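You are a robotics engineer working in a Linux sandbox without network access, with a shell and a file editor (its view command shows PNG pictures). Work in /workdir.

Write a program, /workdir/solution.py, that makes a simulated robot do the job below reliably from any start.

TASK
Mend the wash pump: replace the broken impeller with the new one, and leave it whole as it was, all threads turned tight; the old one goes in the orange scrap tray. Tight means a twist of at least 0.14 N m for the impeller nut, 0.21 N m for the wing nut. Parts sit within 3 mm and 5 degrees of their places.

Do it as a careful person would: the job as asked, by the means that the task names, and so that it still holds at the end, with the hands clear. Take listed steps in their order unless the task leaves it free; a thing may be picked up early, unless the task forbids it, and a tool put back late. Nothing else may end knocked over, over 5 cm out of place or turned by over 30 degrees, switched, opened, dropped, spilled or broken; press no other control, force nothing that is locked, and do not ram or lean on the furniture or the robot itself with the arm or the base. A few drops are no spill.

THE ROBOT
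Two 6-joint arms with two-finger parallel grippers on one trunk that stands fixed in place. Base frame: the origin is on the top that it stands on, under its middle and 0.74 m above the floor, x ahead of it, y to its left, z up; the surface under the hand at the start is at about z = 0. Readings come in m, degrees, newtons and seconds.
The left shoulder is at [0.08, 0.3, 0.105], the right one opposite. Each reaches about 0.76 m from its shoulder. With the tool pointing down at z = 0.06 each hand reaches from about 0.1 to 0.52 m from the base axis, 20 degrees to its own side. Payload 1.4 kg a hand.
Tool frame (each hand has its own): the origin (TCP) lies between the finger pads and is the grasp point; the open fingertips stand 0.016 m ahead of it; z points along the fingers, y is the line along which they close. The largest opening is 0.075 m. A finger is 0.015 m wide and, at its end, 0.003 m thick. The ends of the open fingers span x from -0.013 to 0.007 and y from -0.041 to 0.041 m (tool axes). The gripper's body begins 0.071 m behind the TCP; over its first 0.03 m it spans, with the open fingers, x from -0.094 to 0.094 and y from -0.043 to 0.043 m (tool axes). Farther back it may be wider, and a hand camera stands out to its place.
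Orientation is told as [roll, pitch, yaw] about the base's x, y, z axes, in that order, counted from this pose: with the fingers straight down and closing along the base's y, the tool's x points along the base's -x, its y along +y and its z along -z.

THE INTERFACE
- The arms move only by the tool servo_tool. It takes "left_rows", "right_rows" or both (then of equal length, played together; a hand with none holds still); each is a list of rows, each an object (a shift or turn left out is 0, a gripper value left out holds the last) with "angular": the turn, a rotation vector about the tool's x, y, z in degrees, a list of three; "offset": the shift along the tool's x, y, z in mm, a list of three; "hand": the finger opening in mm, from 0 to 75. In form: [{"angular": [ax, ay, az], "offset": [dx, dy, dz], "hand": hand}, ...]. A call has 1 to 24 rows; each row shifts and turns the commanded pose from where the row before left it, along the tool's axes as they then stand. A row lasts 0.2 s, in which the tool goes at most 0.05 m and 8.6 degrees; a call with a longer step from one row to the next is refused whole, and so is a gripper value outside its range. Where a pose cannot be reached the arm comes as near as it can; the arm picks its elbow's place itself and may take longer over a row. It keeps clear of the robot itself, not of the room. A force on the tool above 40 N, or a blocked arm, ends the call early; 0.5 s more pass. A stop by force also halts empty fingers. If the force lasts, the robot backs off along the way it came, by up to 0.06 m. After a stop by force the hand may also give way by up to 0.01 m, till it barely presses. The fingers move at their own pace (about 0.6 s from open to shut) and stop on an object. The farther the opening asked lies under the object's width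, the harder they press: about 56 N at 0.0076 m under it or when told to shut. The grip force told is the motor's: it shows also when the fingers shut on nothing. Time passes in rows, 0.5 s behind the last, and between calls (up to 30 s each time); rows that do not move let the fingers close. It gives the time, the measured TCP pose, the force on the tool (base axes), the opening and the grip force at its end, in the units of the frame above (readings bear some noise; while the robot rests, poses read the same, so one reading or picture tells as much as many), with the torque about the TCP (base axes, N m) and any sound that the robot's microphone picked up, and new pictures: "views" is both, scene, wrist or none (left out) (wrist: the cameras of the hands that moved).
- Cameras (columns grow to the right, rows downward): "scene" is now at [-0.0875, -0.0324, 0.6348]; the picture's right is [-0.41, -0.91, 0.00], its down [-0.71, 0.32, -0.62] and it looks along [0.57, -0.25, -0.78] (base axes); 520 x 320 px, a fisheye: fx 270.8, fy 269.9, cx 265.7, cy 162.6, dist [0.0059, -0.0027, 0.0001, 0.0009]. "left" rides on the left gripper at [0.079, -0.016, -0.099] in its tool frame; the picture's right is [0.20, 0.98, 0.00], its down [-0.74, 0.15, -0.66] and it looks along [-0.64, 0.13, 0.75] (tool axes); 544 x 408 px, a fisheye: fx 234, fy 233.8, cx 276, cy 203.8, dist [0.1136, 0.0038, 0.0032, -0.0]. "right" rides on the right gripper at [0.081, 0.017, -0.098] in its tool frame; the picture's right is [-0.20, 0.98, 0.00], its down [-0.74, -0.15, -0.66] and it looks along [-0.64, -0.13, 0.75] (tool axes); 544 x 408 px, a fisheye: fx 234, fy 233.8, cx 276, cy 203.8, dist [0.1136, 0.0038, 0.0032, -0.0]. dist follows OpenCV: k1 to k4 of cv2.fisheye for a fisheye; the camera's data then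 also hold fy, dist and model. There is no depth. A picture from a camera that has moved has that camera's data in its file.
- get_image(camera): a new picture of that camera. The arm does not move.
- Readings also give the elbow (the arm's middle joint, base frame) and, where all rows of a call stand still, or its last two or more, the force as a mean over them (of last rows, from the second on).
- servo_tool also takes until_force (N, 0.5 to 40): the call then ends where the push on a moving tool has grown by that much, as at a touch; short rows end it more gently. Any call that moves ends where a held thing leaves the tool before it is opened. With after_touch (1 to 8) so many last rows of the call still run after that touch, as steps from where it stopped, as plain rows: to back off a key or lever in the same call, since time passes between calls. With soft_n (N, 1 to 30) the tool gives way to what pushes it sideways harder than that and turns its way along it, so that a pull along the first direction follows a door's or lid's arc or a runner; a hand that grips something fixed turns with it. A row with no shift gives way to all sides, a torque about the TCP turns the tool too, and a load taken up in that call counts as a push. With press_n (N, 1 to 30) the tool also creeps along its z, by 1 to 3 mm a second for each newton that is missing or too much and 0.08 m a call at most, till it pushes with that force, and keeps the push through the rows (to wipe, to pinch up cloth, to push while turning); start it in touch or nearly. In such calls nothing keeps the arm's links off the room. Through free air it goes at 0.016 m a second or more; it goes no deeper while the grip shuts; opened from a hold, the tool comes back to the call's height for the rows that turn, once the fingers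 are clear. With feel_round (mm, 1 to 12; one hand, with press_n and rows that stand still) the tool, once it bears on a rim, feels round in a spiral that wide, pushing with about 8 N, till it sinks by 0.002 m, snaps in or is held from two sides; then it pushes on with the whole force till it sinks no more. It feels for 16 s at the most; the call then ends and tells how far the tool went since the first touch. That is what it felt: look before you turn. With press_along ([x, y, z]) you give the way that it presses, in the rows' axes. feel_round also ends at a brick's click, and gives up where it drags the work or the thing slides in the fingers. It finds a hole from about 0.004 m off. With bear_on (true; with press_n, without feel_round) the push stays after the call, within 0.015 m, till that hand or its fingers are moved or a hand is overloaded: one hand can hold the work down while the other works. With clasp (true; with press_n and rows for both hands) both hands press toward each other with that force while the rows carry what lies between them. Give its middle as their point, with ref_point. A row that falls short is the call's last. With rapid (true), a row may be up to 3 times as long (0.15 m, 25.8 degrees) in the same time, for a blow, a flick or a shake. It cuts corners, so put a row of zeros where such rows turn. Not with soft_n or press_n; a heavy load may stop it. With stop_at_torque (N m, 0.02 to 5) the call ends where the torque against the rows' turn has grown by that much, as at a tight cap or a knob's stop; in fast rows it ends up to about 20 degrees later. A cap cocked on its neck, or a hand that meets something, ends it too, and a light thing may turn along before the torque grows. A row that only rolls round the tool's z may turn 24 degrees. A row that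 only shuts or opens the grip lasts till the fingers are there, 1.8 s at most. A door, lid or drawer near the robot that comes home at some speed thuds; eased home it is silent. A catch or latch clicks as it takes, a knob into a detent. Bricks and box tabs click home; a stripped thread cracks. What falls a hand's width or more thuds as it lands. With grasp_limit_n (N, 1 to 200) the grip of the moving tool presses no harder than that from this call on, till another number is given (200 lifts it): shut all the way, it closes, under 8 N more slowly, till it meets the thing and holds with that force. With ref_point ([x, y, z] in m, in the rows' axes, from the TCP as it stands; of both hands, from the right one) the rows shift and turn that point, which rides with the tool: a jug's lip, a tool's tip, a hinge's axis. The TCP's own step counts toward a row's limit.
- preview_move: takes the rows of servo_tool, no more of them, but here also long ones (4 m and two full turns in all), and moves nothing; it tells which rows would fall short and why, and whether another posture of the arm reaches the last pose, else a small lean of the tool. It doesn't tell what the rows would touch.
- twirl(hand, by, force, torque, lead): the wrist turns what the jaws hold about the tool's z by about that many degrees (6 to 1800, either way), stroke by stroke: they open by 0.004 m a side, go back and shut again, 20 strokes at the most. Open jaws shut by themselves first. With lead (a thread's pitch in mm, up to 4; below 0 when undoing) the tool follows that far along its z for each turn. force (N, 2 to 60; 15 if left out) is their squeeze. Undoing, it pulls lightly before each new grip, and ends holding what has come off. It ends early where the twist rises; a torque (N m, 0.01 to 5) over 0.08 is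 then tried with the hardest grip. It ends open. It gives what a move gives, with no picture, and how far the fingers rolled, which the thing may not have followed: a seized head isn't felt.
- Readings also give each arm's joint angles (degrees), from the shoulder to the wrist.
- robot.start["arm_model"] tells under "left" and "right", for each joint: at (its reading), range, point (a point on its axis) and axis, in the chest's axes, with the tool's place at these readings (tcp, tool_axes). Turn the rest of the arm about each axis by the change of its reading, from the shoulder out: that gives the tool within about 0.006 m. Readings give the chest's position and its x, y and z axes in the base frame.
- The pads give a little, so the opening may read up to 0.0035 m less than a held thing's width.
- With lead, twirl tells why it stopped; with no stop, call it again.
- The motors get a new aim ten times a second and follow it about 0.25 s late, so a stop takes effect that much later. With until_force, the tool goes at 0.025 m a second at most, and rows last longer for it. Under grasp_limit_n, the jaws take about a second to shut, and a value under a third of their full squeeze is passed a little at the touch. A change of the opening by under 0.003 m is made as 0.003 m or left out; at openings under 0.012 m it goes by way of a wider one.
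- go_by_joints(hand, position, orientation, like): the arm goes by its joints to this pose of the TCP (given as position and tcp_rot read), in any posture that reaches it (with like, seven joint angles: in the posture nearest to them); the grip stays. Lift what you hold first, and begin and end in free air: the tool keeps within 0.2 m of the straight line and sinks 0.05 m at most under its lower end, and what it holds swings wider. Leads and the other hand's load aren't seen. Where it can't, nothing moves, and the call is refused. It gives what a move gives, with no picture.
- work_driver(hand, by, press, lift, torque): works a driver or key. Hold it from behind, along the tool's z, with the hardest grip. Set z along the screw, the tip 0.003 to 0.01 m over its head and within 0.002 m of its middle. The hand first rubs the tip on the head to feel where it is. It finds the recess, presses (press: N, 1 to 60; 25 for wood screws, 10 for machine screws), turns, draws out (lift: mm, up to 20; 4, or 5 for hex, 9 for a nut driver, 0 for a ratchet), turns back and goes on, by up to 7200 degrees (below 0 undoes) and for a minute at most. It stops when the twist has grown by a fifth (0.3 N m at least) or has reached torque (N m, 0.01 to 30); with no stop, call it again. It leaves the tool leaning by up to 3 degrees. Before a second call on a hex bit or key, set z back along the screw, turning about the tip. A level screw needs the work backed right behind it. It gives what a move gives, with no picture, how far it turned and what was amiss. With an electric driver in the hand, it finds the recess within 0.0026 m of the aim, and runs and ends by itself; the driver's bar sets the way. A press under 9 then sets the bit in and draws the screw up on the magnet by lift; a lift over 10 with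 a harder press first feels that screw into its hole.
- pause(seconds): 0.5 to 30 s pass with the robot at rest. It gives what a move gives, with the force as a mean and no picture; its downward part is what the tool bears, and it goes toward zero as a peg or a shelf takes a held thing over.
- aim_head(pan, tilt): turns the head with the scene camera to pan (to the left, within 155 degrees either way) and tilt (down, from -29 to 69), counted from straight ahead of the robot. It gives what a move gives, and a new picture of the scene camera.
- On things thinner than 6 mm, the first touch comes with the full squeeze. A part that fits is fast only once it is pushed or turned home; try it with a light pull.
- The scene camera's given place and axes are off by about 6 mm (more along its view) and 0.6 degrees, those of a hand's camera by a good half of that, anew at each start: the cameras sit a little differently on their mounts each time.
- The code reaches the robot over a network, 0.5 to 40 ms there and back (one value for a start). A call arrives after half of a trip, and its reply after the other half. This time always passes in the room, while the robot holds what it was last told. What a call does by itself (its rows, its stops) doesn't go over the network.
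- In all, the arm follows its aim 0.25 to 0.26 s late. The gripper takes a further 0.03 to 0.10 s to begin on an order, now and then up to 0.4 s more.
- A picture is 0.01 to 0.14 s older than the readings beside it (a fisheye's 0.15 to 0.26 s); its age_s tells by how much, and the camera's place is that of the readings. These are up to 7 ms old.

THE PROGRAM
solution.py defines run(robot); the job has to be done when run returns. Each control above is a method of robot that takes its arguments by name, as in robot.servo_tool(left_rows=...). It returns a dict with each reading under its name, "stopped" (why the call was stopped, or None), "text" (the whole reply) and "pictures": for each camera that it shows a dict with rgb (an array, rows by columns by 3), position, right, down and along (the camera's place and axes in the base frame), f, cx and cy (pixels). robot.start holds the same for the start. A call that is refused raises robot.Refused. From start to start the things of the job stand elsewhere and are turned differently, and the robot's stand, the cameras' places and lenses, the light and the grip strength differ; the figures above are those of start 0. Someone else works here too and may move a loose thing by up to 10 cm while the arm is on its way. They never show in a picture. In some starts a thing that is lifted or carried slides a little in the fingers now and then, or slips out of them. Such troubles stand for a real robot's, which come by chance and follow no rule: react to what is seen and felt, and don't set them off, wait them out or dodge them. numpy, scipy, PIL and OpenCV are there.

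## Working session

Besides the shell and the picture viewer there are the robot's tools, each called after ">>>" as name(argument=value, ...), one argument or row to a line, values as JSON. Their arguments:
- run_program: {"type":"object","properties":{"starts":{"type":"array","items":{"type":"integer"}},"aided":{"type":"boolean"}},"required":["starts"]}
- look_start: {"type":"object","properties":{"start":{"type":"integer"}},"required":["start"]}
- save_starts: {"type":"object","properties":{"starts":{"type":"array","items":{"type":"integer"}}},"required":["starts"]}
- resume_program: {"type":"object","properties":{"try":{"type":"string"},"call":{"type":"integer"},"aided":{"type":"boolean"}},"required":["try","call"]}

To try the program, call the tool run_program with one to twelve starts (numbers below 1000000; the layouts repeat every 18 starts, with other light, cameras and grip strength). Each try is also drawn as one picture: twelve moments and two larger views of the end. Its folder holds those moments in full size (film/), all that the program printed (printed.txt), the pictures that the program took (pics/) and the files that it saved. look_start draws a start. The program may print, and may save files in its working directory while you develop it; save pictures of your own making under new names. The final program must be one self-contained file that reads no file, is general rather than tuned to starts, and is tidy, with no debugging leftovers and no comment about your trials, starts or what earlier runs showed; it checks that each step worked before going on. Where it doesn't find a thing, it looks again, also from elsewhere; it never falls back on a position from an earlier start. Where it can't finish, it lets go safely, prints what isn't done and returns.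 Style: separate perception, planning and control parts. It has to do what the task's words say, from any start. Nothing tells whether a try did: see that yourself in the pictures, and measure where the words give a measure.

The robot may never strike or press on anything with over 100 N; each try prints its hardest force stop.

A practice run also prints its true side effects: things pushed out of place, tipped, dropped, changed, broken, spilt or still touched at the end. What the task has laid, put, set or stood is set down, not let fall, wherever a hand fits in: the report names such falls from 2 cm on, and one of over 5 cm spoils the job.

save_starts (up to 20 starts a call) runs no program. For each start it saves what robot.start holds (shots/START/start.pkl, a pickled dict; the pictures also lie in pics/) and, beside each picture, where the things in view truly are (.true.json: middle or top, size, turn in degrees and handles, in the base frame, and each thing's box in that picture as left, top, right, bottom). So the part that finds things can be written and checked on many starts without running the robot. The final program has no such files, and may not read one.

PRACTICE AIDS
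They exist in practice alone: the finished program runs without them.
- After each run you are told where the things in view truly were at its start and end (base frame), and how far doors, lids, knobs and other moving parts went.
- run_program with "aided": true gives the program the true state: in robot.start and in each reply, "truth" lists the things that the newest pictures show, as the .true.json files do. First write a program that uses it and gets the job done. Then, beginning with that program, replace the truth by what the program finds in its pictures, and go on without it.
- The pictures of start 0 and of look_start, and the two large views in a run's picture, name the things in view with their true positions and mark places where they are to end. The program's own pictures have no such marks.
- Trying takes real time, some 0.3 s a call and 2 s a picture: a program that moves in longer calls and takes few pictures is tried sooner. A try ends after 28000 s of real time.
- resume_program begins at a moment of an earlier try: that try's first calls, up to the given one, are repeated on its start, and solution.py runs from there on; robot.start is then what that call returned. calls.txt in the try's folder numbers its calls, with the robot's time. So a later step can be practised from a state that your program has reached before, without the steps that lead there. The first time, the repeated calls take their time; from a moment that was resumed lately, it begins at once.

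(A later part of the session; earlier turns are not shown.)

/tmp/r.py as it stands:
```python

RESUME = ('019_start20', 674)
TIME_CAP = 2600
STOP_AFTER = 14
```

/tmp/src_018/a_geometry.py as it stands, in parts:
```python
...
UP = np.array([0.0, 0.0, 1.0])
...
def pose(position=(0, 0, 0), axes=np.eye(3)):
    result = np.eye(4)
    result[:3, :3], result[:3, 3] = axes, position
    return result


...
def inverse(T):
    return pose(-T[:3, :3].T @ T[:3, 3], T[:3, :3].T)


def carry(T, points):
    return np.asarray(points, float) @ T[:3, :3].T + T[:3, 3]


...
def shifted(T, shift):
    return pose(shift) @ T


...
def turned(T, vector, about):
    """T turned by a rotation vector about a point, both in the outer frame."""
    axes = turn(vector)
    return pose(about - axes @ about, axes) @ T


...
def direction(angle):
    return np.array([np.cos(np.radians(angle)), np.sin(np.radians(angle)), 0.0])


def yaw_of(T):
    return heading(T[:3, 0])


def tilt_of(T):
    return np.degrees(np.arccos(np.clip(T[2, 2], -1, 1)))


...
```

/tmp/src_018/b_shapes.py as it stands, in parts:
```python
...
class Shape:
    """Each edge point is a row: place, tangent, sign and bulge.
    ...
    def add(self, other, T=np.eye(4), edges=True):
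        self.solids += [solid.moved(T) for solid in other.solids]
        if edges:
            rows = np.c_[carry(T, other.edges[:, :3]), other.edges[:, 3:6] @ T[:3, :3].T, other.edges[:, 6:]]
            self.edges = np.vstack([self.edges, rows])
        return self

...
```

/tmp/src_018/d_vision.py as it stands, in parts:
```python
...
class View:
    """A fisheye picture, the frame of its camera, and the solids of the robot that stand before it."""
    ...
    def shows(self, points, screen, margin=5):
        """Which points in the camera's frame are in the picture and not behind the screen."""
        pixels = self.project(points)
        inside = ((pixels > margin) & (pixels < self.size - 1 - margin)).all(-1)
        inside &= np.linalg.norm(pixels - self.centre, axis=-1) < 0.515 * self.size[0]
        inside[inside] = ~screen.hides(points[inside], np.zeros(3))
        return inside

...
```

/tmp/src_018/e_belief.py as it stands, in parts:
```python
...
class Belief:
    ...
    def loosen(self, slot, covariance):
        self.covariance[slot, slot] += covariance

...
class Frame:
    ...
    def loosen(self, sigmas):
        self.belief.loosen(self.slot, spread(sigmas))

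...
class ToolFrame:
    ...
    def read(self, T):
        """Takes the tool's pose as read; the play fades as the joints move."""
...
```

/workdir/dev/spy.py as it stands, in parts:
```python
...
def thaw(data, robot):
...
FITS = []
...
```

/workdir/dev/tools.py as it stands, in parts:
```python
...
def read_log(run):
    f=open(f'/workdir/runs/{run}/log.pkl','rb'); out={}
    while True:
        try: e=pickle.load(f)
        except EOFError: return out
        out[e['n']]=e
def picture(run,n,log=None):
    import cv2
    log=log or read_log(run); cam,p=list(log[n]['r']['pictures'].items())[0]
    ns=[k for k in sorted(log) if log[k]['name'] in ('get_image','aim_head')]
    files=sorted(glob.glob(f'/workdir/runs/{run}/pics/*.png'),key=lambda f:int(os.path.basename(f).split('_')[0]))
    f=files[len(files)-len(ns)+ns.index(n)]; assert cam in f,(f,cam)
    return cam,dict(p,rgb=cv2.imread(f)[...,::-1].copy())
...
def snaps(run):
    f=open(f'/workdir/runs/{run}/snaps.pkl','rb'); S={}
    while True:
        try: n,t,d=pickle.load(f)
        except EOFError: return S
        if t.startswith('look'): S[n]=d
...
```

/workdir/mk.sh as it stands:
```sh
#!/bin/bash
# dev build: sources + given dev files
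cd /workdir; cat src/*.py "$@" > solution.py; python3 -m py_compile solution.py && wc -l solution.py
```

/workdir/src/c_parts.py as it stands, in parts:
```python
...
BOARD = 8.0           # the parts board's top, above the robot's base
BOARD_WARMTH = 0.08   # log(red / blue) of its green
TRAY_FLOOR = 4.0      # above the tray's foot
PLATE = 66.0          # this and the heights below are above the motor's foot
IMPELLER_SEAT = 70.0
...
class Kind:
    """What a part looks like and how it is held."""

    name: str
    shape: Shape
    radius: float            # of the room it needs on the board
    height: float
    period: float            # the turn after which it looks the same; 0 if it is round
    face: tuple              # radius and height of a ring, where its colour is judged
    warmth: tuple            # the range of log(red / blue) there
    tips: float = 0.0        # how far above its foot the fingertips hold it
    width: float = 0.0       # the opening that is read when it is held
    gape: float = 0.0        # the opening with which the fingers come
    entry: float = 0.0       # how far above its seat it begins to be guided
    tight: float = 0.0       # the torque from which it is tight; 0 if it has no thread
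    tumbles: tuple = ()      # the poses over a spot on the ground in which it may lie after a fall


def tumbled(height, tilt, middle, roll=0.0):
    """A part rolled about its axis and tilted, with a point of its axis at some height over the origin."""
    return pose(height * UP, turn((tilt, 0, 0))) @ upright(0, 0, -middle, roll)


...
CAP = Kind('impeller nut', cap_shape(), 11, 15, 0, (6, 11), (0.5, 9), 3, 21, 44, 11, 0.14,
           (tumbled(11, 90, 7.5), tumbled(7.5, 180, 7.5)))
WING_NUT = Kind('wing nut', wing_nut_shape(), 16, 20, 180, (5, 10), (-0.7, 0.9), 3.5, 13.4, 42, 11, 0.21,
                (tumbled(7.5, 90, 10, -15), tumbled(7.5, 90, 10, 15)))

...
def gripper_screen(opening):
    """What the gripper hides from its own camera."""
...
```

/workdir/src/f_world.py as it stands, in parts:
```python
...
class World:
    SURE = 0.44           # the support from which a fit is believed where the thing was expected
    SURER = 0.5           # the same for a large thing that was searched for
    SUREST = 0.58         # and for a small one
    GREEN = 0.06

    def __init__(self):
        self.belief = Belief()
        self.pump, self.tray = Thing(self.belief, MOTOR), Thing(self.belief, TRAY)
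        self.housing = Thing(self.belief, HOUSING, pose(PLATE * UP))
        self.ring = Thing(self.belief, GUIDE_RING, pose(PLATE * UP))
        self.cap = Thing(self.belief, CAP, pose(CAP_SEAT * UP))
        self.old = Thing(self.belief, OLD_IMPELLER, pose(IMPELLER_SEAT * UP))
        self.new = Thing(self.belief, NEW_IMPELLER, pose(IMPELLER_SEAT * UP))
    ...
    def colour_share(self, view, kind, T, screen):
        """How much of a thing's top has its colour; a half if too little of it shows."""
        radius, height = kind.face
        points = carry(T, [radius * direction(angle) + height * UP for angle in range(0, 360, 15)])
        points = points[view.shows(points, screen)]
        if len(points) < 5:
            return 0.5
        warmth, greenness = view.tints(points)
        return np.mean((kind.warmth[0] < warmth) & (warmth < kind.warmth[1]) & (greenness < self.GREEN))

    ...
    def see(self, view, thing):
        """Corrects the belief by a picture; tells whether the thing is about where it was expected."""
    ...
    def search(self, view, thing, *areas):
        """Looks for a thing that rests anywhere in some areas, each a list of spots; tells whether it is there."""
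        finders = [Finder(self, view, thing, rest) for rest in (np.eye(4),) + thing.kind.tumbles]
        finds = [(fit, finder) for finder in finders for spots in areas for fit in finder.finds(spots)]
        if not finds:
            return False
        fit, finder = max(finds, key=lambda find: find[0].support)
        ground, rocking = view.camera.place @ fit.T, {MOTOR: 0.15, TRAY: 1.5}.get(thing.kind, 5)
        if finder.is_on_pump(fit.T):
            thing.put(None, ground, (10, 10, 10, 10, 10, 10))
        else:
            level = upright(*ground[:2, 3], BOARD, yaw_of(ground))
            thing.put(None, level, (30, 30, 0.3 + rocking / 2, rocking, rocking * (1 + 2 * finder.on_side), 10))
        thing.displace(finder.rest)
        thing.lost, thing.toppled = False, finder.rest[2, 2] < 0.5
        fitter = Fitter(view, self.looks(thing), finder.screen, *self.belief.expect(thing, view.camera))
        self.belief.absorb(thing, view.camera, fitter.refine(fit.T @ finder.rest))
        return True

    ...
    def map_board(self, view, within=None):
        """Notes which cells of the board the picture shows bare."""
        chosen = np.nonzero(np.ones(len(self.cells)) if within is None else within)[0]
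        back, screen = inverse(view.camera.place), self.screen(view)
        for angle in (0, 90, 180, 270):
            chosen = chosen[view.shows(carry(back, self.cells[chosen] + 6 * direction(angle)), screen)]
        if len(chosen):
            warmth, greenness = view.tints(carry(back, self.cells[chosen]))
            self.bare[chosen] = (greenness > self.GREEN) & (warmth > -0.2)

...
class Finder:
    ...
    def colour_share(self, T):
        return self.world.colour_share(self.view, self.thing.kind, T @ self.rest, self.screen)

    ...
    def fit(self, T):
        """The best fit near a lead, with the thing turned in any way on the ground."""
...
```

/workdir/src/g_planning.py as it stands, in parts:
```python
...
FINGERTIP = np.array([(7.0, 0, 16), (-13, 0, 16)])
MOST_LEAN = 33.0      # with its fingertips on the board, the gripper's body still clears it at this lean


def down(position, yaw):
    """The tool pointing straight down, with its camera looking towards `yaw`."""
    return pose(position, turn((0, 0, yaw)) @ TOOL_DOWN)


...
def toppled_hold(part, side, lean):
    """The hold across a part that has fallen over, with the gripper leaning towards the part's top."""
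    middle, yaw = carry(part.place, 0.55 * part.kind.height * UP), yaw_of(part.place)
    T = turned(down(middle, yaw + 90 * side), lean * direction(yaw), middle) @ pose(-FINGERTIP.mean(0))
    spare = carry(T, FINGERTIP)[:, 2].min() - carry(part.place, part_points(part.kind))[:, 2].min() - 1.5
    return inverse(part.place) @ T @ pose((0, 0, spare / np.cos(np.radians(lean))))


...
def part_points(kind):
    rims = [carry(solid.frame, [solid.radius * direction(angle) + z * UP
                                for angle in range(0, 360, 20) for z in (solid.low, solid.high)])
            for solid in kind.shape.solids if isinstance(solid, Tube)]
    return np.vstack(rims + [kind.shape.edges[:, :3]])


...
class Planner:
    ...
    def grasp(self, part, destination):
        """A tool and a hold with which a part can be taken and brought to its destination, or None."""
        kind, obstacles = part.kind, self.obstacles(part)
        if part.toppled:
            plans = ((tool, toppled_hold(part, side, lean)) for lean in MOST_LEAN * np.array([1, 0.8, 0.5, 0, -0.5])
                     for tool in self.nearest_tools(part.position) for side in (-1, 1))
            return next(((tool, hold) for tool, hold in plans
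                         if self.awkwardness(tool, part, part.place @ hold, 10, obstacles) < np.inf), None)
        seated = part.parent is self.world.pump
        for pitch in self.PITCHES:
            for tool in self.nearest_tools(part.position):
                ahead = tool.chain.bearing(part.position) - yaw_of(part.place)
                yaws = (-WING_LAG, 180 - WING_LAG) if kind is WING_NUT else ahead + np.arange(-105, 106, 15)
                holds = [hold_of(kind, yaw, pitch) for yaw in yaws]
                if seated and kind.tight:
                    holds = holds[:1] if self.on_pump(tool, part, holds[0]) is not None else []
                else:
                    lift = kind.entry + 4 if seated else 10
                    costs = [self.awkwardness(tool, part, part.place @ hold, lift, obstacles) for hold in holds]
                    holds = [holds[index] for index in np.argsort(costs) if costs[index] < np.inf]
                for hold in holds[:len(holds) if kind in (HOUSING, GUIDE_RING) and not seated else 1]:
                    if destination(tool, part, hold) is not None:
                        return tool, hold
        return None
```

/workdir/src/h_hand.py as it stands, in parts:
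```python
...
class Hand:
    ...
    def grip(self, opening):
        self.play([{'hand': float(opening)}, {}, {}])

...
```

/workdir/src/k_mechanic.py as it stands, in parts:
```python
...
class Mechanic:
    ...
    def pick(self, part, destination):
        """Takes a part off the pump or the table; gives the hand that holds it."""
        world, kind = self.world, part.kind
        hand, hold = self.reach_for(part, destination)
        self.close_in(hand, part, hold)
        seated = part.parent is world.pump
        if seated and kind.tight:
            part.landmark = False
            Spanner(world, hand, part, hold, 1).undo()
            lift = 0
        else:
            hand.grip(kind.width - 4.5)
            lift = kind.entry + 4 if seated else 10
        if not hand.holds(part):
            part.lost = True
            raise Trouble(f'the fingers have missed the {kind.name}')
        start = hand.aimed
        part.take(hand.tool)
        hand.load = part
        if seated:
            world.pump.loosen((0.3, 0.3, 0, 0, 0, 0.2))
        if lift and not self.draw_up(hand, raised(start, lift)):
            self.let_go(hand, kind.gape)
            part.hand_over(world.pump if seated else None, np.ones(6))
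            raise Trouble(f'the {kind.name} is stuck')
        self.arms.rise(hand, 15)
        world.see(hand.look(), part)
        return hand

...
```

```bash
cd /workdir && cat > /tmp/e4.py <<'EOF'
import sys; sys.path.insert(0,'/tmp'); from ed import sub
f='/workdir/src/c_parts.py'
sub(f,'''    tumbles: tuple = ()      # the poses over a spot on the ground in which it may lie after a fall
''','''    tumbles: tuple = ()      # the poses over a spot on the ground in which it may lie after a fall
    greenest: float = GREEN  # shiny metal mirrors the board
''')
sub(f,'''BOARD_WARMTH = 0.08   # log(red / blue) of its green
''','''BOARD_WARMTH = 0.08   # log(red / blue) of its green
GREEN = 0.06          # log(green / the brighter of red and blue) is above this on the board
''')
sub(f,'''(tumbled(11, 90, 7.5), tumbled(7.5, 180, 7.5)))''','''(tumbled(11, 90, 7.5), tumbled(7.5, 180, 7.5)), 0.1)''')
sub(f,'''180, (5, 10), (-0.7, 0.9)''','''180, (5.3, 11), (-0.7, 0.9)''')
sub(f,'''tumbled(7.5, 90, 10, 15)))''','''tumbled(7.5, 90, 10, 15)), 0.17)''')
f='/workdir/src/f_world.py'
sub(f,'''    GREEN = 0.06
''','')
sub(f,'''(greenness < self.GREEN))''','''(greenness < kind.greenest))''')
sub(f,'''(greenness > self.GREEN)''','''(greenness > GREEN)''')
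sub(f,'''"""How much of a thing's top has its colour; a half if too little of it shows."""''','''"""How much of a thing has its colour; a half if too little of it shows."""''')
sub(f,'''thing.lost, thing.toppled = False, finder.rest[2, 2] < 0.5''','''thing.lost, thing.toppled = False, tilt_of(finder.rest) > 45''')
f='/workdir/src/g_planning.py'
sub(f,'''MOST_LEAN = 33.0      # with its fingertips on the board, the gripper's body still clears it at this lean
''','''MOST_LEAN = 38.0      # with its fingertips on the board, the gripper's body still clears it at this lean
''')
sub(f,'''    """The hold across a part that has fallen over, with the gripper leaning towards the part's top."""
    middle, yaw = carry(part.place, 0.55 * part.kind.height * UP), yaw_of(part.place)
    T = turned(down(middle, yaw + 90 * side), lean * direction(yaw), middle) @ pose(-FINGERTIP.mean(0))
    spare = carry(T, FINGERTIP)[:, 2].min() - carry(part.place, part_points(part.kind))[:, 2].min() - 1.5
    return inverse(part.place) @ T @ pose((0, 0, spare / np.cos(np.radians(lean))))
''','''    """The hold across the widest of a part that has fallen over, with the gripper leaning towards the part's top."""
    points, yaw = part_points(part.kind), yaw_of(part.place)
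    widest = points[points[:, 0] > points[:, 0].max() - 0.5, 2].mean()
    spot = np.r_[carry(part.place, (widest + 5) * UP)[:2], carry(part.place, points)[:, 2].min()]
    T = turned(down(np.zeros(3), yaw + 90 * side), lean * direction(yaw), np.zeros(3))
    corner = min(carry(T, FINGERTIP), key=lambda corner: corner[2])
    return inverse(part.place) @ shifted(T, spot - corner)
''')
sub(f,'''for lean in MOST_LEAN * np.array([1, 0.8, 0.5, 0, -0.5])
''','''for lean in (24, 18, 10, 2)
''')
EOF
python3 /tmp/e4.py; cat > /tmp/reg.py <<'EOF'
"""re-does the logged sees of small parts with the present models"""
import os; os.environ['OMP_NUM_THREADS']='1'
import sys,re,collections; sys.path.insert(0,'/workdir/dev'); from tools import *
G=env(); globals().update(G); D=collections.defaultdict(list)
for run in sys.argv[1:]:
    log=read_log(run); S=snaps(run); L=open(f'/workdir/runs/{run}/trace.txt').read().split('\n'); last=None
    for i,l in enumerate(L):
        m=re.match(r'\s+see@(\d+) (.*?) (ok|NO) (\S+) n(\d+) d\[(.*?)\] / (\S+) n\d+ d\[(.*?)\] col (\S+)',l)
        if not m or m[2] not in ('wing nut','impeller nut'): continue
        n=int(m[1]); job=thaw(S[n],None); cam,p=picture(run,n,log); h=[h for h in job.arms.hands if h.side==cam][0]
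        v=View(p,h.camera,Shape().add(gripper_screen(round(float(h.opening))),inverse(h.camera.T))); w=job.world
        at=np.array(re.search(r'at \[(.*?)\]',L[i+1])[1].split(),float); c=min([t for t in w.things if t.kind.name==m[2]],key=lambda t:np.linalg.norm(t.position-at))
        if f'see@{n} motor' in L[i-2]: w.see(v,w.pump)
        where='held' if c.held else 'pump' if c.parent else 'free'
        if where=='pump': c.loosen((0,0,2,0,0,4))
        ok=w.see(v,c); f,fit=FITS[0]
        D[m[2],where].append((max(float(m[4]),float(m[7])),max(x.support for _,x in FITS),float(m[9]),w.colour_share(v,c.kind,fit.T,f.screen),np.linalg.norm(c.position-at),ok))
for k in sorted(D):
    a=np.array(D[k]); print(k,len(a),'old',np.percentile(a[:,0],[0,10,50]),'new',np.percentile(a[:,1],[0,10,50]),'col',np.percentile(a[:,2],[0,10]),np.percentile(a[:,3],[0,10]),'moved',np.percentile(a[:,4],[50,90,100]),'ok',a[:,5].mean())
EOF
R=($(ls runs | grep ^018)); (python3 /tmp/reg.py ${R[@]:0:4} > /tmp/o1.txt & python3 /tmp/reg.py ${R[@]:4:4} > /tmp/o2.txt; wait); cat /tmp/o1.txt /tmp/o2.txt; ./mk.sh dev/spy.py /tmp/r.py
```

```text
('impeller nut', 'free') 12 old [0.65 0.66 0.69] new [0.65 0.66 0.7 ] col [1. 1.] [1. 1.] moved [0.05 0.06 0.07] ok 1.0
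('impeller nut', 'held') 24 old [0.66 0.73 0.83] new [0.66 0.74 0.83] col [1. 1.] [1. 1.] moved [0.05 0.07 0.07] ok 1.0
('impeller nut', 'pump') 4 old [0.68 0.7  0.74] new [0.68 0.7  0.74] col [1. 1.] [1. 1.] moved [0.05 0.06 0.07] ok 1.0
('wing nut', 'free') 36 old [0.64 0.69 0.77] new [0.62 0.66 0.72] col [1. 1.] [1. 1.] moved [0.05 0.07 0.1 ] ok 1.0
('wing nut', 'held') 72 old [0.52 0.63 0.72] new [0.51 0.62 0.7 ] col [0.92 1.  ] [0.92 1.  ] moved [0.06 0.09 0.16] ok 1.0
('wing nut', 'pump') 12 old [0.66 0.68 0.72] new [0.64 0.64 0.7 ] col [1. 1.] [1. 1.] moved [0.05 0.07 0.08] ok 1.0
('impeller nut', 'free') 12 old [0.67 0.67 0.71] new [0.67 0.67 0.71] col [1. 1.] [1. 1.] moved [0.06 0.07 0.07] ok 1.0
('impeller nut', 'held') 24 old [0.72 0.76 0.86] new [0.72 0.76 0.86] col [1. 1.] [1. 1.] moved [0.05 0.06 0.07] ok 1.0
('impeller nut', 'pump') 4 old [0.63 0.63 0.69] new [0.63 0.63 0.69] col [1. 1.] [1. 1.] moved [0.05 0.05 0.05] ok 1.0
('wing nut', 'free') 36 old [0.62 0.67 0.79] new [0.6  0.65 0.74] col [1. 1.] [1. 1.] moved [0.06 0.08 0.12] ok 1.0
('wing nut', 'held') 72 old [0.61 0.65 0.74] new [0.56 0.64 0.72] col [0.92 1.  ] [0.86 1.  ] moved [0.05 0.09 0.12] ok 1.0
('wing nut', 'pump') 12 old [0.68 0.69 0.73] new [0.65 0.66 0.7 ] col [1. 1.] [1. 1.] moved [0.06 0.07 0.07] ok 1.0
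2410 solution.py
```

```bash
cd /workdir && sed -i 's/    SUREST = 0.58 /    SUREST = 0.57 /' src/f_world.py && cat /tmp/r.py && ./mk.sh dev/spy.py /tmp/r.py
```

```text
RESUME = ('019_start20', 674)
TIME_CAP = 2600
STOP_AFTER = 14
2410 solution.py
```

>>> resume_program(
  try="019_start20",
  call=674,
  aided=true,
)

```text
start 20: the program ran to its end; ended at 1408 s after 102 calls; force stops 0; side effects: none; picture: runs/021_start20/film.png
truly, at the start (base frame, m): new impeller middle [0.289, -0.155, 0.015], turned 44.0 degrees; guide ring middle [0.26, 0.0, 0.091], turned -90.0 degrees; pump housing middle [0.253, 0.0, 0.104], turned -90.0 degrees; wing nut middle [0.32, 0.0, 0.12], turned -90.0 degrees; wing nut middle [0.226, 0.049, 0.12], turned -90.0 degrees; wing nut middle [0.226, -0.049, 0.12], turned -90.0 degrees; scrap top [0.25, -0.31, 0.012], turned -90.0 degrees; orange scrap tray middle [0.25, -0.31, 0.019], turned -90.0 degrees; teal t-shirt middle [0.311, -0.567, 0.032], its own corners (two of the hem, then the upper outer ends) [[0.315, -0.646, 0.001], [0.307, -0.574, 0.001], [0.409, -0.518, 0.001], [0.234, -0.622, 0.001]], the middle of its top edge [0.333, -0.483, 0.005], 21% lying open; wash pump motor middle [0.26, 0.0, 0.065], turned -90.0 degrees; green parts board middle [0.27, 0.0, 0.004], turned -90.0 degrees; pump leaflet middle [0.6, -0.013, 0.133], turned -89.0 degrees
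truly, at the end (base frame, m): guide ring middle [0.259, 0.0, 0.091], turned -41.0 degrees; pump housing middle [0.253, 0.001, 0.104], turned -90.0 degrees; impeller nut middle [0.26, 0.0, 0.099], turned 155.0 degrees; wing nut middle [0.226, 0.05, 0.12], turned 15.0 degrees; wing nut middle [0.225, -0.049, 0.12], turned 129.0 degrees; broken impeller middle [0.251, -0.311, 0.019], turned 148.0 degrees; scrap top [0.25, -0.311, 0.012], turned -90.0 degrees; wash pump motor middle [0.26, 0.0, 0.065], turned -90.0 degrees; green parts board middle [0.27, 0.0, 0.004], turned -90.0 degrees; teal t-shirt middle [0.311, -0.567, 0.032], its own corners (two of the hem, then the upper outer ends) [[0.315, -0.646, 0.001], [0.307, -0.574, 0.001], [0.409, -0.518, 0.001], [0.234, -0.622, 0.001]], the middle of its top edge [0.333, -0.483, 0.005], 21% lying open; orange scrap tray middle [0.25, -0.311, 0.019], turned -90.0 degrees; pump leaflet middle [0.6, -0.013, 0.133], turned -89.0 degrees
Trying to fit the wing nut: the wing nut has slipped out of the fingers.
stopped on purpose
t 1408 calls 776 cpu 49
```

```bash
cd /workdir && cut -c1-200 runs/021_start20/trace.txt | grep -v "^        twist\|^   felt" | head -75
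```

```text
====== step 14 fit the wing nut at call 674 t 1180 cpu 0
#676 [1182] l 3r [75.0] p[230.4  73.2 189.7] yaw -53.0 lean 5.4 lag[-0.2 -0.2  0.3][-0.  -0.  -0.2] F[ 1.  -0.6  0.8] T[0.03 0.01 0.  ] o 75.0 g 0 q4 85
   see@677 motor ok 0.72 n339 d[-0.7 -0.7  0.1  0.  -0.  -0.1] / 0.72 n340 d[-0.6 -0.4  0.1  0.2 -0.1 -0.1] col 1.00 sd[0.9 0.9 0.5 0.2 0.1 0.2] 0.2s
        at [257.1  -0.8   8.2] yaw 0.1 tilt 0.2 | true [260.   0.   8.] yaw -90.0 tilt 0
   see@677 wing nut NO 0.37 n99 d[-0.1 -0.1  0.4  0.2  0.1  0.1] / 0.46 n99 d[10.   4.1 -1.1 -0.2  0.8 -5.2] col 1.00 sd[0.8 0.7 1.5 1.  1.  1. ] 0.1s
        at [222.7  48.6 116. ] yaw 105.1 tilt 0.2 offseat [0. 0. 6.] | true [225. -49. 110.] yaw 129.0 tilt 0 offseat [ -0.59 -98.15   0.  ]
   search@677 wing nut ok TOPPLED [] [] [0.63] [] [] [] at [266.4 179.   16.1] yaw 30.4 tilt 88.9 22.4s | true [275. 172.   3.] yaw -151.0 tilt 90
#679 [1209] l 14r [75.0] p[255.9 183.1  99.5] yaw 4.5 lean 0.0 lag[1.8 0.9 0.5][0.  0.  0.1] F[-0.2  0.7  0.8] T[ 0.04  0.05 -0.03] o 75.0 g 0 q4 68
   search@680 wing nut ok TOPPLED [] [0.66] [] at [266.2 180.2  18. ] yaw 29.7 tilt 90.1 3.4s | true [275. 172.   3.] yaw -151.0 tilt 90
   plan wing nut -> on_pump: right yaw -240 pitch -72 0.0s
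#682 [1217] l 19r  p[207.  512.2 185.6] yaw 55.1 lean 3.6 lag[ 2.   0.2 -0.6][-0.   0.1 -0.1] F[-1.  -0.9 -0.7] T[-0.01 -0.02  0.01] o 75.0 g 0 q4 85
#685 [1228] r 39r [42.0] p[276.4 160.9  64.5] yaw -240.3 lean 18.1 lag[ 0.7  0.2 -0.2][-0.1 -0.1 -0.1] F[0.5 1.2 0.2] T[0.02 0.   0.  ] o 42.0 g 0 q4 77
   see@686 wing nut ok 0.72 n102 d[ 2.6 -0.3  0.8  0.1  0.2  0.5] / 0.72 n103 d[ 2.7 -0.5  0.5  0.5  0.4  0.1] col 0.79 sd[2.  2.  1.2 1.7 1.  1.2] 0.1s
        at [267.7 180.4  16.7] yaw 29.9 tilt 90.2 | true [275. 172.   3.] yaw -151.0 tilt 90
#687 [1230] r 8r {'until_force': 15} p[276.5 159.8  27.3] yaw -240.3 lean 18.0 lag[2.2 1.6 2.4][ 0.3 -0.4  0.2] F[2.6 4.8 1.1] T[-0.02  0.02  0.  ] o 42.0 g 0 q4 65
   see@688 wing nut ok 0.64 n102 d[-0.2  1.   0.   0.5  0.2 -0.1] / 0.65 n102 d[-0.4  1.3  0.4  0.7  0.4 -0.2] col 0.88 sd[0.6 0.9 0.7 0.9 0.6 0.7] 0.1s
        at [267.5 180.4  17.3] yaw 30.1 tilt 90.7 | true [275. 172.   3.] yaw -151.0 tilt 90
#689 [1231] r 3r  p[278.  161.   26.7] yaw -240.1 lean 18.6 lag[0.6 0.2 0.2][-0.1  0.2 -0.1] trim[ 1.5  1.   0.   0.4 -0.4  0.1] F[1.  2.6 3.4] T[-0.1   0.1  -0.03] o 42.0 g 0 q4 64
#690 [1232] r 3r  p[279.6 163.   27.3] yaw -240.1 lean 18.8 lag[-1.1 -1.8 -0.4][-0.4  0.3  0. ] trim[ 2.1  1.2  0.2  0.3 -0.2  0. ] F[-2.7 -4.6 -1. ] T[0.01 0.03 0.  ] o 42.0 g 0 q4 64
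#691 [1234] r 3r  p[279.2 162.1  27.2] yaw -240.2 lean 18.7 lag[-0.7 -0.9 -0.2][-0.1  0.   0.1] trim[ 0.9 -0.6 -0.3 -0.1  0.1  0.1] F[-1.  -1.7 -0.1] T[ 0.01 -0.04  0.01] o 42.0 g 0 q4 65
#692 [1235] r 3r [8.9] p[277.7 160.8  26.9] yaw -240.2 lean 18.7 lag[0.8 0.4 0.2][ 0.  -0.3  0. ] trim[ 0.9 -0.6 -0.3 -0.1  0.1  0.1] F[1.3 3.4 3.1] T[-0.08  0.   -0.04] o 29.3 g 56 q4 64
#693 [1236] r 5r {'until_force': 8} p[278.4 161.7  37. ] yaw -240.3 lean 19.1 lag[ 0.1 -0.4 -0. ][-0.5 -0.1  0.1] trim[ 0.9 -0.6 -0.3 -0.1  0.1  0.1] F[-2.  -4.1 -1.1] T[0.02 0.02 0.  ] o 29.3 g 55 q4
   ! 694 stopped in row 4 (right hand): the held thing left the tool; the commanded pose is now the measured one
#694 [1239] r 4r {'until_force': 15} p[278.3 162.1  50.9] yaw -240.2 lean 19.1 lag[0. 0. 0.][0. 0. 0.] F[-2.  -4.  -1.1] T[-0.04  0.   -0.03] o 7.9 g 0 q4 70
!!!!!! TROUBLE <run_path>.Trouble: the wing nut has slipped out of the fingers
#695 [1240] r 3r [42.0] p[278.1 162.2  51. ] yaw -240.2 lean 19.1 lag[ 0.2 -0.1 -0.1][0. 0. 0.] F[-0.1  0.1  0.3] T[-0.03  0.    0.03] o 42.0 g 0 q4 70
#696 [1243] r 8r {'until_force': 15} p[278.7 160.8  98.1] yaw -240.4 lean 21.4 lag[-0.7  0.6  2.8][ 0.3 -0.   0.1] F[1.8 4.4 0.8] T[-0.02  0.03 -0.01] o 42.0 g 0 q4 74
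#699 [1252] r 37r  p[ 210.4 -513.6  184.9] yaw -54.4 lean 3.3 lag[-1.5  1.   0.1][ 0.1  0.2 -0.6] F[ 1.1 -2.1  1.1] T[ 0.02 -0.06  0.  ] o 42.0 g 0 q4 83
#701 [1257] l 18r [75.0] p[256.9 187.  130. ] yaw -29.7 lean 0.1 lag[ 1.8 -0.8 -0. ][ 0.1 -0.1 -0.1] F[ 0.4 -0.3  0.6] T[-0.01 -0.01  0.  ] o 75.0 g 0 q4 75
   search@702 wing nut ok [0.77] [] [] at [267.6 199.4   8.9] yaw 71.2 tilt 1.4 14.0s | true [269. 199.   8.] yaw 71.0 tilt 0
#704 [1274] l 8r [75.0] p[257.4 204.4  99.6] yaw 8.8 lean 0.2 lag[ 1.2 -0.6  0.4][-0.2 -0.   0.4] F[ 1.1 -0.2  0.2] T[ 0.03 -0.03  0.03] o 75.0 g 0 q4 68
   search@705 wing nut ok [0.79] [] [] at [268.5 199.6   8.5] yaw 71.6 tilt 1.2 2.2s | true [269. 199.   8.] yaw 71.0 tilt 0
   plan wing nut -> on_pump: left yaw 54 pitch -0 0.0s
#707 [1280] l 9r [42.0] p[267.2 199.4  64.2] yaw 53.3 lean 1.0 lag[0.9 0.1 0.2][ 0.1 -0.1  0.3] F[ 1.7 -1.   0.6] T[ 0.01 -0.02 -0.06] o 42.0 g 0 q4 60
   see@708 wing nut ok 0.72 n101 d[ 0.3 -0.5  0.1  0.1  0.1  0. ] / 0.73 n101 d[ 0.4 -0.5 -0.1  0.2  0.1  0.1] col 1.00 sd[0.8 1.  1.5 1.1 1.2 0.8] 0.2s
        at [268.8 199.7   8.4] yaw 71.6 tilt 1.0 | true [269. 199.   8.] yaw 71.0 tilt 0
#709 [1282] l 8r {'until_force': 15} p[267.4 201.4  31.3] yaw 53.7 lean 1.0 lag[ 1.2 -1.9 -0.4][ 0.   0.  -0.1] F[-0.5 -0.2  0.9] T[0.02 0.   0.01] o 42.0 g 0 q4 52
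   see@710 wing nut ok 0.62 n100 d[-0.1  0.   0.1 -0.   0.3  0. ] / 0.65 n99 d[-0.6 -0.1  0.5 -0.5  1.2  0.1] col 1.00 sd[0.6 0.7 0.9 0.7 0.7 0.5] 0.2s
        at [268.7 199.6   8.5] yaw 71.6 tilt 0.8 | true [269. 199.   8.] yaw 71.0 tilt 0
#711 [1284] l 4r  p[268.9 199.4  27.7] yaw 53.4 lean 1.0 lag[-0.5  0.2  0.3][-0.3  0.1  0.2] trim[ 1.7 -1.7  0.   0.1 -0.1 -0. ] F[-0.9  1.   0.6] T[-0.01  0.01 -0.01] o 42.0 g 0 q4 51
#712 [1285] l 3r [8.9] p[269.1 199.4  28. ] yaw 53.5 lean 0.8 lag[-0.7  0.2 -0. ][-0.1  0.   0.1] trim[ 1.7 -1.7  0.   0.1 -0.1 -0. ] F[-1.4  0.8  0.5] T[ 0.03  0.   -0.03] o 13.2 g 37 q4 51
#713 [1286] l 5r {'until_force': 8} p[269.9 198.6  37.2] yaw 53.4 lean 0.8 lag[-1.4  1.   0.8][-0.1  0.   0.2] trim[ 1.7 -1.7  0.   0.1 -0.1 -0. ] F[ 0.2  0.2 -1.6] T[0.01 0.01 0.  ] o 13.2 g 37 q4 53
#714 [1288] l 4r {'until_force': 15} p[269.  198.1  52.8] yaw 53.3 lean 0.8 lag[-0.5  1.6  0.2][-0.1  0.   0.3] trim[ 1.7 -1.7  0.   0.1 -0.1 -0. ] F[-0.  -0.2 -1.3] T[-0.02 -0.03 -0.03] o 13.2 g 37 q
   see@715 wing nut ok 0.71 n66 d[-0.3 -0.  -0.4  0.3  0.4  2.7] / 0.72 n66 d[-0.  -0.1 -0.8  0.5  0.6  2.7] col 1.00 sd[0.7 0.4 0.7 0.9 1.5 5. ] 0.2s
        at [268.4 198.   32.4] yaw 74.2 tilt 0.2 inhand [ 0.5 -0.1 16.3] | true [269. 198.  32.] yaw 74.0 tilt 0
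#717 [1293] l 16r  p[220.8  49.9 153.8] yaw 32.8 lean 0.5 lag[ 1.7 -0.9 -1. ][ 0.1 -0.1  0. ] F[-0.   0.3  0.2] T[-0.01  0.03  0.01] o 13.2 g 37 q4 80
   see@718 motor ok 0.74 n355 d[ 0.9  0.6 -0.9  0.1 -0.  -0. ] / 0.74 n355 d[ 0.9  0.6 -0.9  0.1  0.  -0. ] col 1.00 sd[0.9 0.9 0.5 0.2 0.2 0.2] 0.3s
        at [257.   -0.9   8.1] yaw 0.1 tilt 0.2 | true [260.   0.   8.] yaw -90.0 tilt 0
   see@718 wing nut ok 0.66 n67 d[ 0.  -0.  -0.   0.  -0.   0.1] / 0.67 n66 d[ 0.1 -0.1 -0.   0.  -0.1  0.1] col 1.00 sd[0.5 0.3 0.5 0.6 0.6 0.5] 0.1s
        at [219.7  49.2 134.3] yaw 53.6 tilt 0.5 offseat [-2.88  0.58 24.33] inhand [ 0.5 -0.1 16.3] | true [222.  50. 134.] yaw 53.0 tilt 0 offseat [-3.59  0.85 24.  ]
#720 [1295] l 3r  p[221.9  49.2 149.2] yaw 32.8 lean 0.5 lag[ 0.9 -0.2 -0.4][ 0.1 -0.1 -0.1] F[ 0.3 -0.8  0.4] T[0.01 0.01 0.01] o 13.2 g 37 q4 79
   see@721 motor ok 0.74 n346 d[ 0.6  0.4 -0.  -0.   0.1  0. ] / 0.75 n346 d[ 0.8  0.5 -0.1 -0.   0.   0. ] col 1.00 sd[0.4 0.4 0.3 0.1 0.1 0.2] 0.3s
        at [257.1  -0.9   8.1] yaw 0.1 tilt 0.2 | true [260.   0.   8.] yaw -90.0 tilt 0
   see@721 wing nut ok 0.73 n67 d[ 0.1 -0.  -0.   0.  -0.1  0. ] / 0.74 n66 d[ 0.4 -0.1 -0.3 -0.1 -0.3  0.1] col 1.00 sd[0.4 0.2 0.5 0.6 0.5 0.4] 0.1s
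        at [221.   48.9 128.8] yaw 53.7 tilt 0.4 offseat [-1.81  0.15 18.88] inhand [ 0.4 -0.1 16.4] | true [223.  49. 129.] yaw 53.0 tilt 1 offseat [-2.59 -0.15 19.  ]
#722 [1297] l 4r  p[223.5  48.6 145.5] yaw 32.6 lean 0.4 lag[-0.6  0.4  0.3][-0.1 -0.1 -0. ] trim[ 1.1 -0.3 -0.3  0.1 -0.2 -0.1] F[-0.9  1.5 -0.8] T[-0.02  0.   -0.01] o 13.0 g 37 q4 79
#723 [1298] l 3r  p[222.7  49.5 143.3] yaw 32.5 lean 0.6 lag[ 0.3 -0.4  1. ][-0.2  0.1  0.1] trim[ 0.7  0.1 -0.3  0.  -0.3 -0.1] F[ 1.2 -1.6  1. ] T[ 0.06  0.05 -0.02] o 13.0 g 37 q4 78
#724 [1299] l 3r  p[223.   48.9 142.7] yaw 32.5 lean 0.6 lag[-0.1  0.2  0.3][-0.1  0.1  0.1] trim[ 0.9 -0.3 -0.3 -0.1 -0.2 -0. ] F[ 0.4 -0.5  0.8] T[0.   0.03 0.  ] o 13.0 g 37 q4 78
#725 [1301] l 6r {'until_force': 9} p[224.   49.2 137.7] yaw 32.7 lean 0.7 lag[-1.  -0.2  0.1][ 0.   0.1 -0.1] trim[ 0.8 -0.1 -0.3 -0.2 -0.1  0. ] F[ 1.  -1.2  0.7] T[0. 0. 0.] o 13.0 g 37 q4 77
   ! 726 stopped in row 5 (left hand): the force on the tool changed by as much as was asked; the commanded pose now lies on the row's line, as far along as the tool got
#726 [1302] l 6r {'until_force': 9} p[223.6  49.  136.1] yaw 32.7 lean 0.8 lag[0. 0. 0.][0. 0. 0.] F[-0.3 -0.5  0.4] T[-0.01 -0.04  0.01] o 13.0 g 37 q4 76
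#727 [1303] l 2r  p[223.6  49.  136.1] yaw 32.7 lean 0.8 lag[0. 0. 0.][0. 0. 0.] F[-0.6  0.2  0.5] T[-0.01  0.    0.02] o 13.0 g 37 q4 76
   see@728 motor ok 0.73 n326 d[-0.2  0.2 -0.   0.   0.  -0.2] / 0.73 n326 d[-0.2  0.1 -0.   0.   0.  -0.2] col 1.00 sd[2.8 2.8 1.8 0.5 0.5 0.5] 0.2s
        at [257.1  -0.8   8.1] yaw 0.0 tilt 0.2 | true [260.   0.   8.] yaw -90.0 tilt 0
   see@728 wing nut ok 0.70 n67 d[ 0.   0.  -0.   0.1  0.  -0.1] / 0.70 n67 d[ 0.1  0.1 -0.1  0.4  0.1 -0.5] col 1.00 sd[0.4 0.2 0.5 0.5 0.4 0.3] 0.1s
        at [223.1  48.6 115.9] yaw 53.7 tilt 0.4 offseat [ 0.29 -0.08  5.94] inhand [ 0.4 -0.1 16.4] | true [226.  50. 116.] yaw 53.0 tilt 0 offseat [0.41 0.85 6.  ]
#729 [1309] l 17r {'rapid': True, 'stop_at_torque': 0.09} p[223.   49.8 134.8] yaw -146.6 lean 0.6 lag[ 0.3 -1.  -0.7][ 0.   0.  -0.6] F[ 0.  -1.2  3.1] T[0.02 0.13 0.06] o 13.0 g 37 q4 77
#730 [1312] l 10r [42.0]{'rapid': True} p[223.5  48.5 134.5] yaw 32.4 lean 0.3 lag[-0.6  0.3  0.4][-0.2 -0.2  0.5] F[ 0.2 -0.5  0.5] T[-0.01  0.02 -0.02] o 42.0 g 0 q4 77
#731 [1317] l 18r [10.4]{'rapid': True, 'stop_at_torque': 0.09} p[223.9  50.3 133.1] yaw -146.5 lean 0.5 lag[-1.  -1.5  0.4][-0.6  0.3 -0.6] trim[0.  0.  0.2 0.  0.  0. ] F[ 0.9 -0.9  0.4] T[-0.04 -0.
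#732 [1320] l 11r [42.0]{'rapid': True} p[223.2  48.5 133. ] yaw 32.7 lean 0.3 lag[-0.3  0.3  1.6][-0.3 -0.2  0.2] trim[0.  0.  0.2 0.  0.  0. ] F[ 1.2 -1.4  0.7] T[0. 0. 0.] o 42.2 g 0 q4 76
   see@733 motor ok 0.72 n317 d[ 0.9  1.1 -0.3  0.1 -0.   0. ] / 0.73 n317 d[ 0.9  1.1 -0.3  0.  -0.   0. ] col 1.00 sd[0.9 0.9 0.5 0.2 0.2 0.3] 0.2s
        at [257.5  -0.5   8.1] yaw -0.0 tilt 0.2 | true [260.   0.   8.] yaw -90.0 tilt 0
#734 [1321] l 3r  p[223.3  48.9 134. ] yaw 32.9 lean 0.3 lag[-0.1  0.3  0.4][0.1 0.  0. ] trim[ 0.2 -0.1  0.8 -0.2 -0.3  0.2] F[ 1.  -1.5  0.4] T[-0.01  0.   -0.01] o 42.2 g 0 q4 76
#735 [1327] l 18r [10.4]{'rapid': True, 'stop_at_torque': 0.09} p[223.7  50.3 133.4] yaw -146.2 lean 0.2 lag[-0.2 -0.7 -0.4][-0.3 -0.2 -0.8] trim[ 0.  -0.   0.8 -0.  -0.   0. ] F[ 0.7 -1.7  2. ] T[0.0
#736 [1330] l 10r [42.0]{'rapid': True} p[223.5  49.5 133.5] yaw 32.7 lean 0.4 lag[-0.3 -0.3  0.5][-0.3 -0.3  0.3] trim[ 0.  -0.   0.8 -0.  -0.   0. ] F[ 1.1 -2.4  1.3] T[ 0.02  0.04 -0.03] o 42.5 g 0
```

```bash
cd /workdir && cat > /tmp/e5.py <<'EOF'
import sys; sys.path.insert(0,'/tmp'); from ed import sub
f='/workdir/src/k_mechanic.py'
sub(f,'''            hand.grip(kind.width - 4.5)
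''','''            across = np.ptp(carry(inverse(hold), part_points(kind))[:, 1])
            hand.grip(across - 3 if part.toppled else kind.width - 4.5)
''')
EOF
python3 /tmp/e5.py; cat > /tmp/r.py <<'EOF'

RESUME = ('019_start20', 674)
TIME_CAP = 2600
STOP_AFTER = 14
def _halt(*a): raise SystemExit
Mechanic.fit = _halt
EOF
./mk.sh dev/spy.py /tmp/r.py
```

```text
2413 solution.py
```

>>> resume_program(
  try="019_start20",
  call=674,
  aided=true,
)

```text
start 20: the program ran to its end; ended at 1406 s after 87 calls; force stops 0; side effects: none; picture: runs/022_start20/film.png
truly, at the start (base frame, m): new impeller middle [0.289, -0.155, 0.015], turned 44.0 degrees; guide ring middle [0.26, 0.0, 0.091], turned -90.0 degrees; pump housing middle [0.253, 0.0, 0.104], turned -90.0 degrees; wing nut middle [0.32, 0.0, 0.12], turned -90.0 degrees; wing nut middle [0.226, 0.049, 0.12], turned -90.0 degrees; wing nut middle [0.226, -0.049, 0.12], turned -90.0 degrees; scrap top [0.25, -0.31, 0.012], turned -90.0 degrees; orange scrap tray middle [0.25, -0.31, 0.019], turned -90.0 degrees; teal t-shirt middle [0.311, -0.567, 0.032], its own corners (two of the hem, then the upper outer ends) [[0.315, -0.646, 0.001], [0.307, -0.574, 0.001], [0.409, -0.518, 0.001], [0.234, -0.622, 0.001]], the middle of its top edge [0.333, -0.483, 0.005], 21% lying open; wash pump motor middle [0.26, 0.0, 0.065], turned -90.0 degrees; green parts board middle [0.27, 0.0, 0.004], turned -90.0 degrees; pump leaflet middle [0.6, -0.013, 0.133], turned -89.0 degrees
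truly, at the end (base frame, m): guide ring middle [0.259, 0.001, 0.091], turned -41.0 degrees; pump housing middle [0.253, 0.001, 0.104], turned -90.0 degrees; wing nut middle [0.364, -0.142, 0.015], turned 58.0 degrees; wing nut middle [0.225, -0.049, 0.12], turned 129.0 degrees; broken impeller middle [0.251, -0.311, 0.019], turned 148.0 degrees; scrap top [0.25, -0.311, 0.012], turned -90.0 degrees; teal t-shirt middle [0.311, -0.567, 0.032], its own corners (two of the hem, then the upper outer ends) [[0.315, -0.646, 0.001], [0.307, -0.574, 0.001], [0.409, -0.518, 0.001], [0.234, -0.622, 0.001]], the middle of its top edge [0.333, -0.483, 0.005], 21% lying open; orange scrap tray middle [0.25, -0.311, 0.019], turned -90.0 degrees
Trying to fit the wing nut: the fingers have missed the wing nut.
Trying to fit the wing nut: the fingers have missed the wing nut.
Trying to fit the wing nut: there is no clear way for the left arm.
Trying to fit the wing nut: there is no clear way for the left arm.
Not done: fit the wing nut; fit the wing nut; check the scrap tray; take the hands away.
t 1406 calls 761 cpu 88
```

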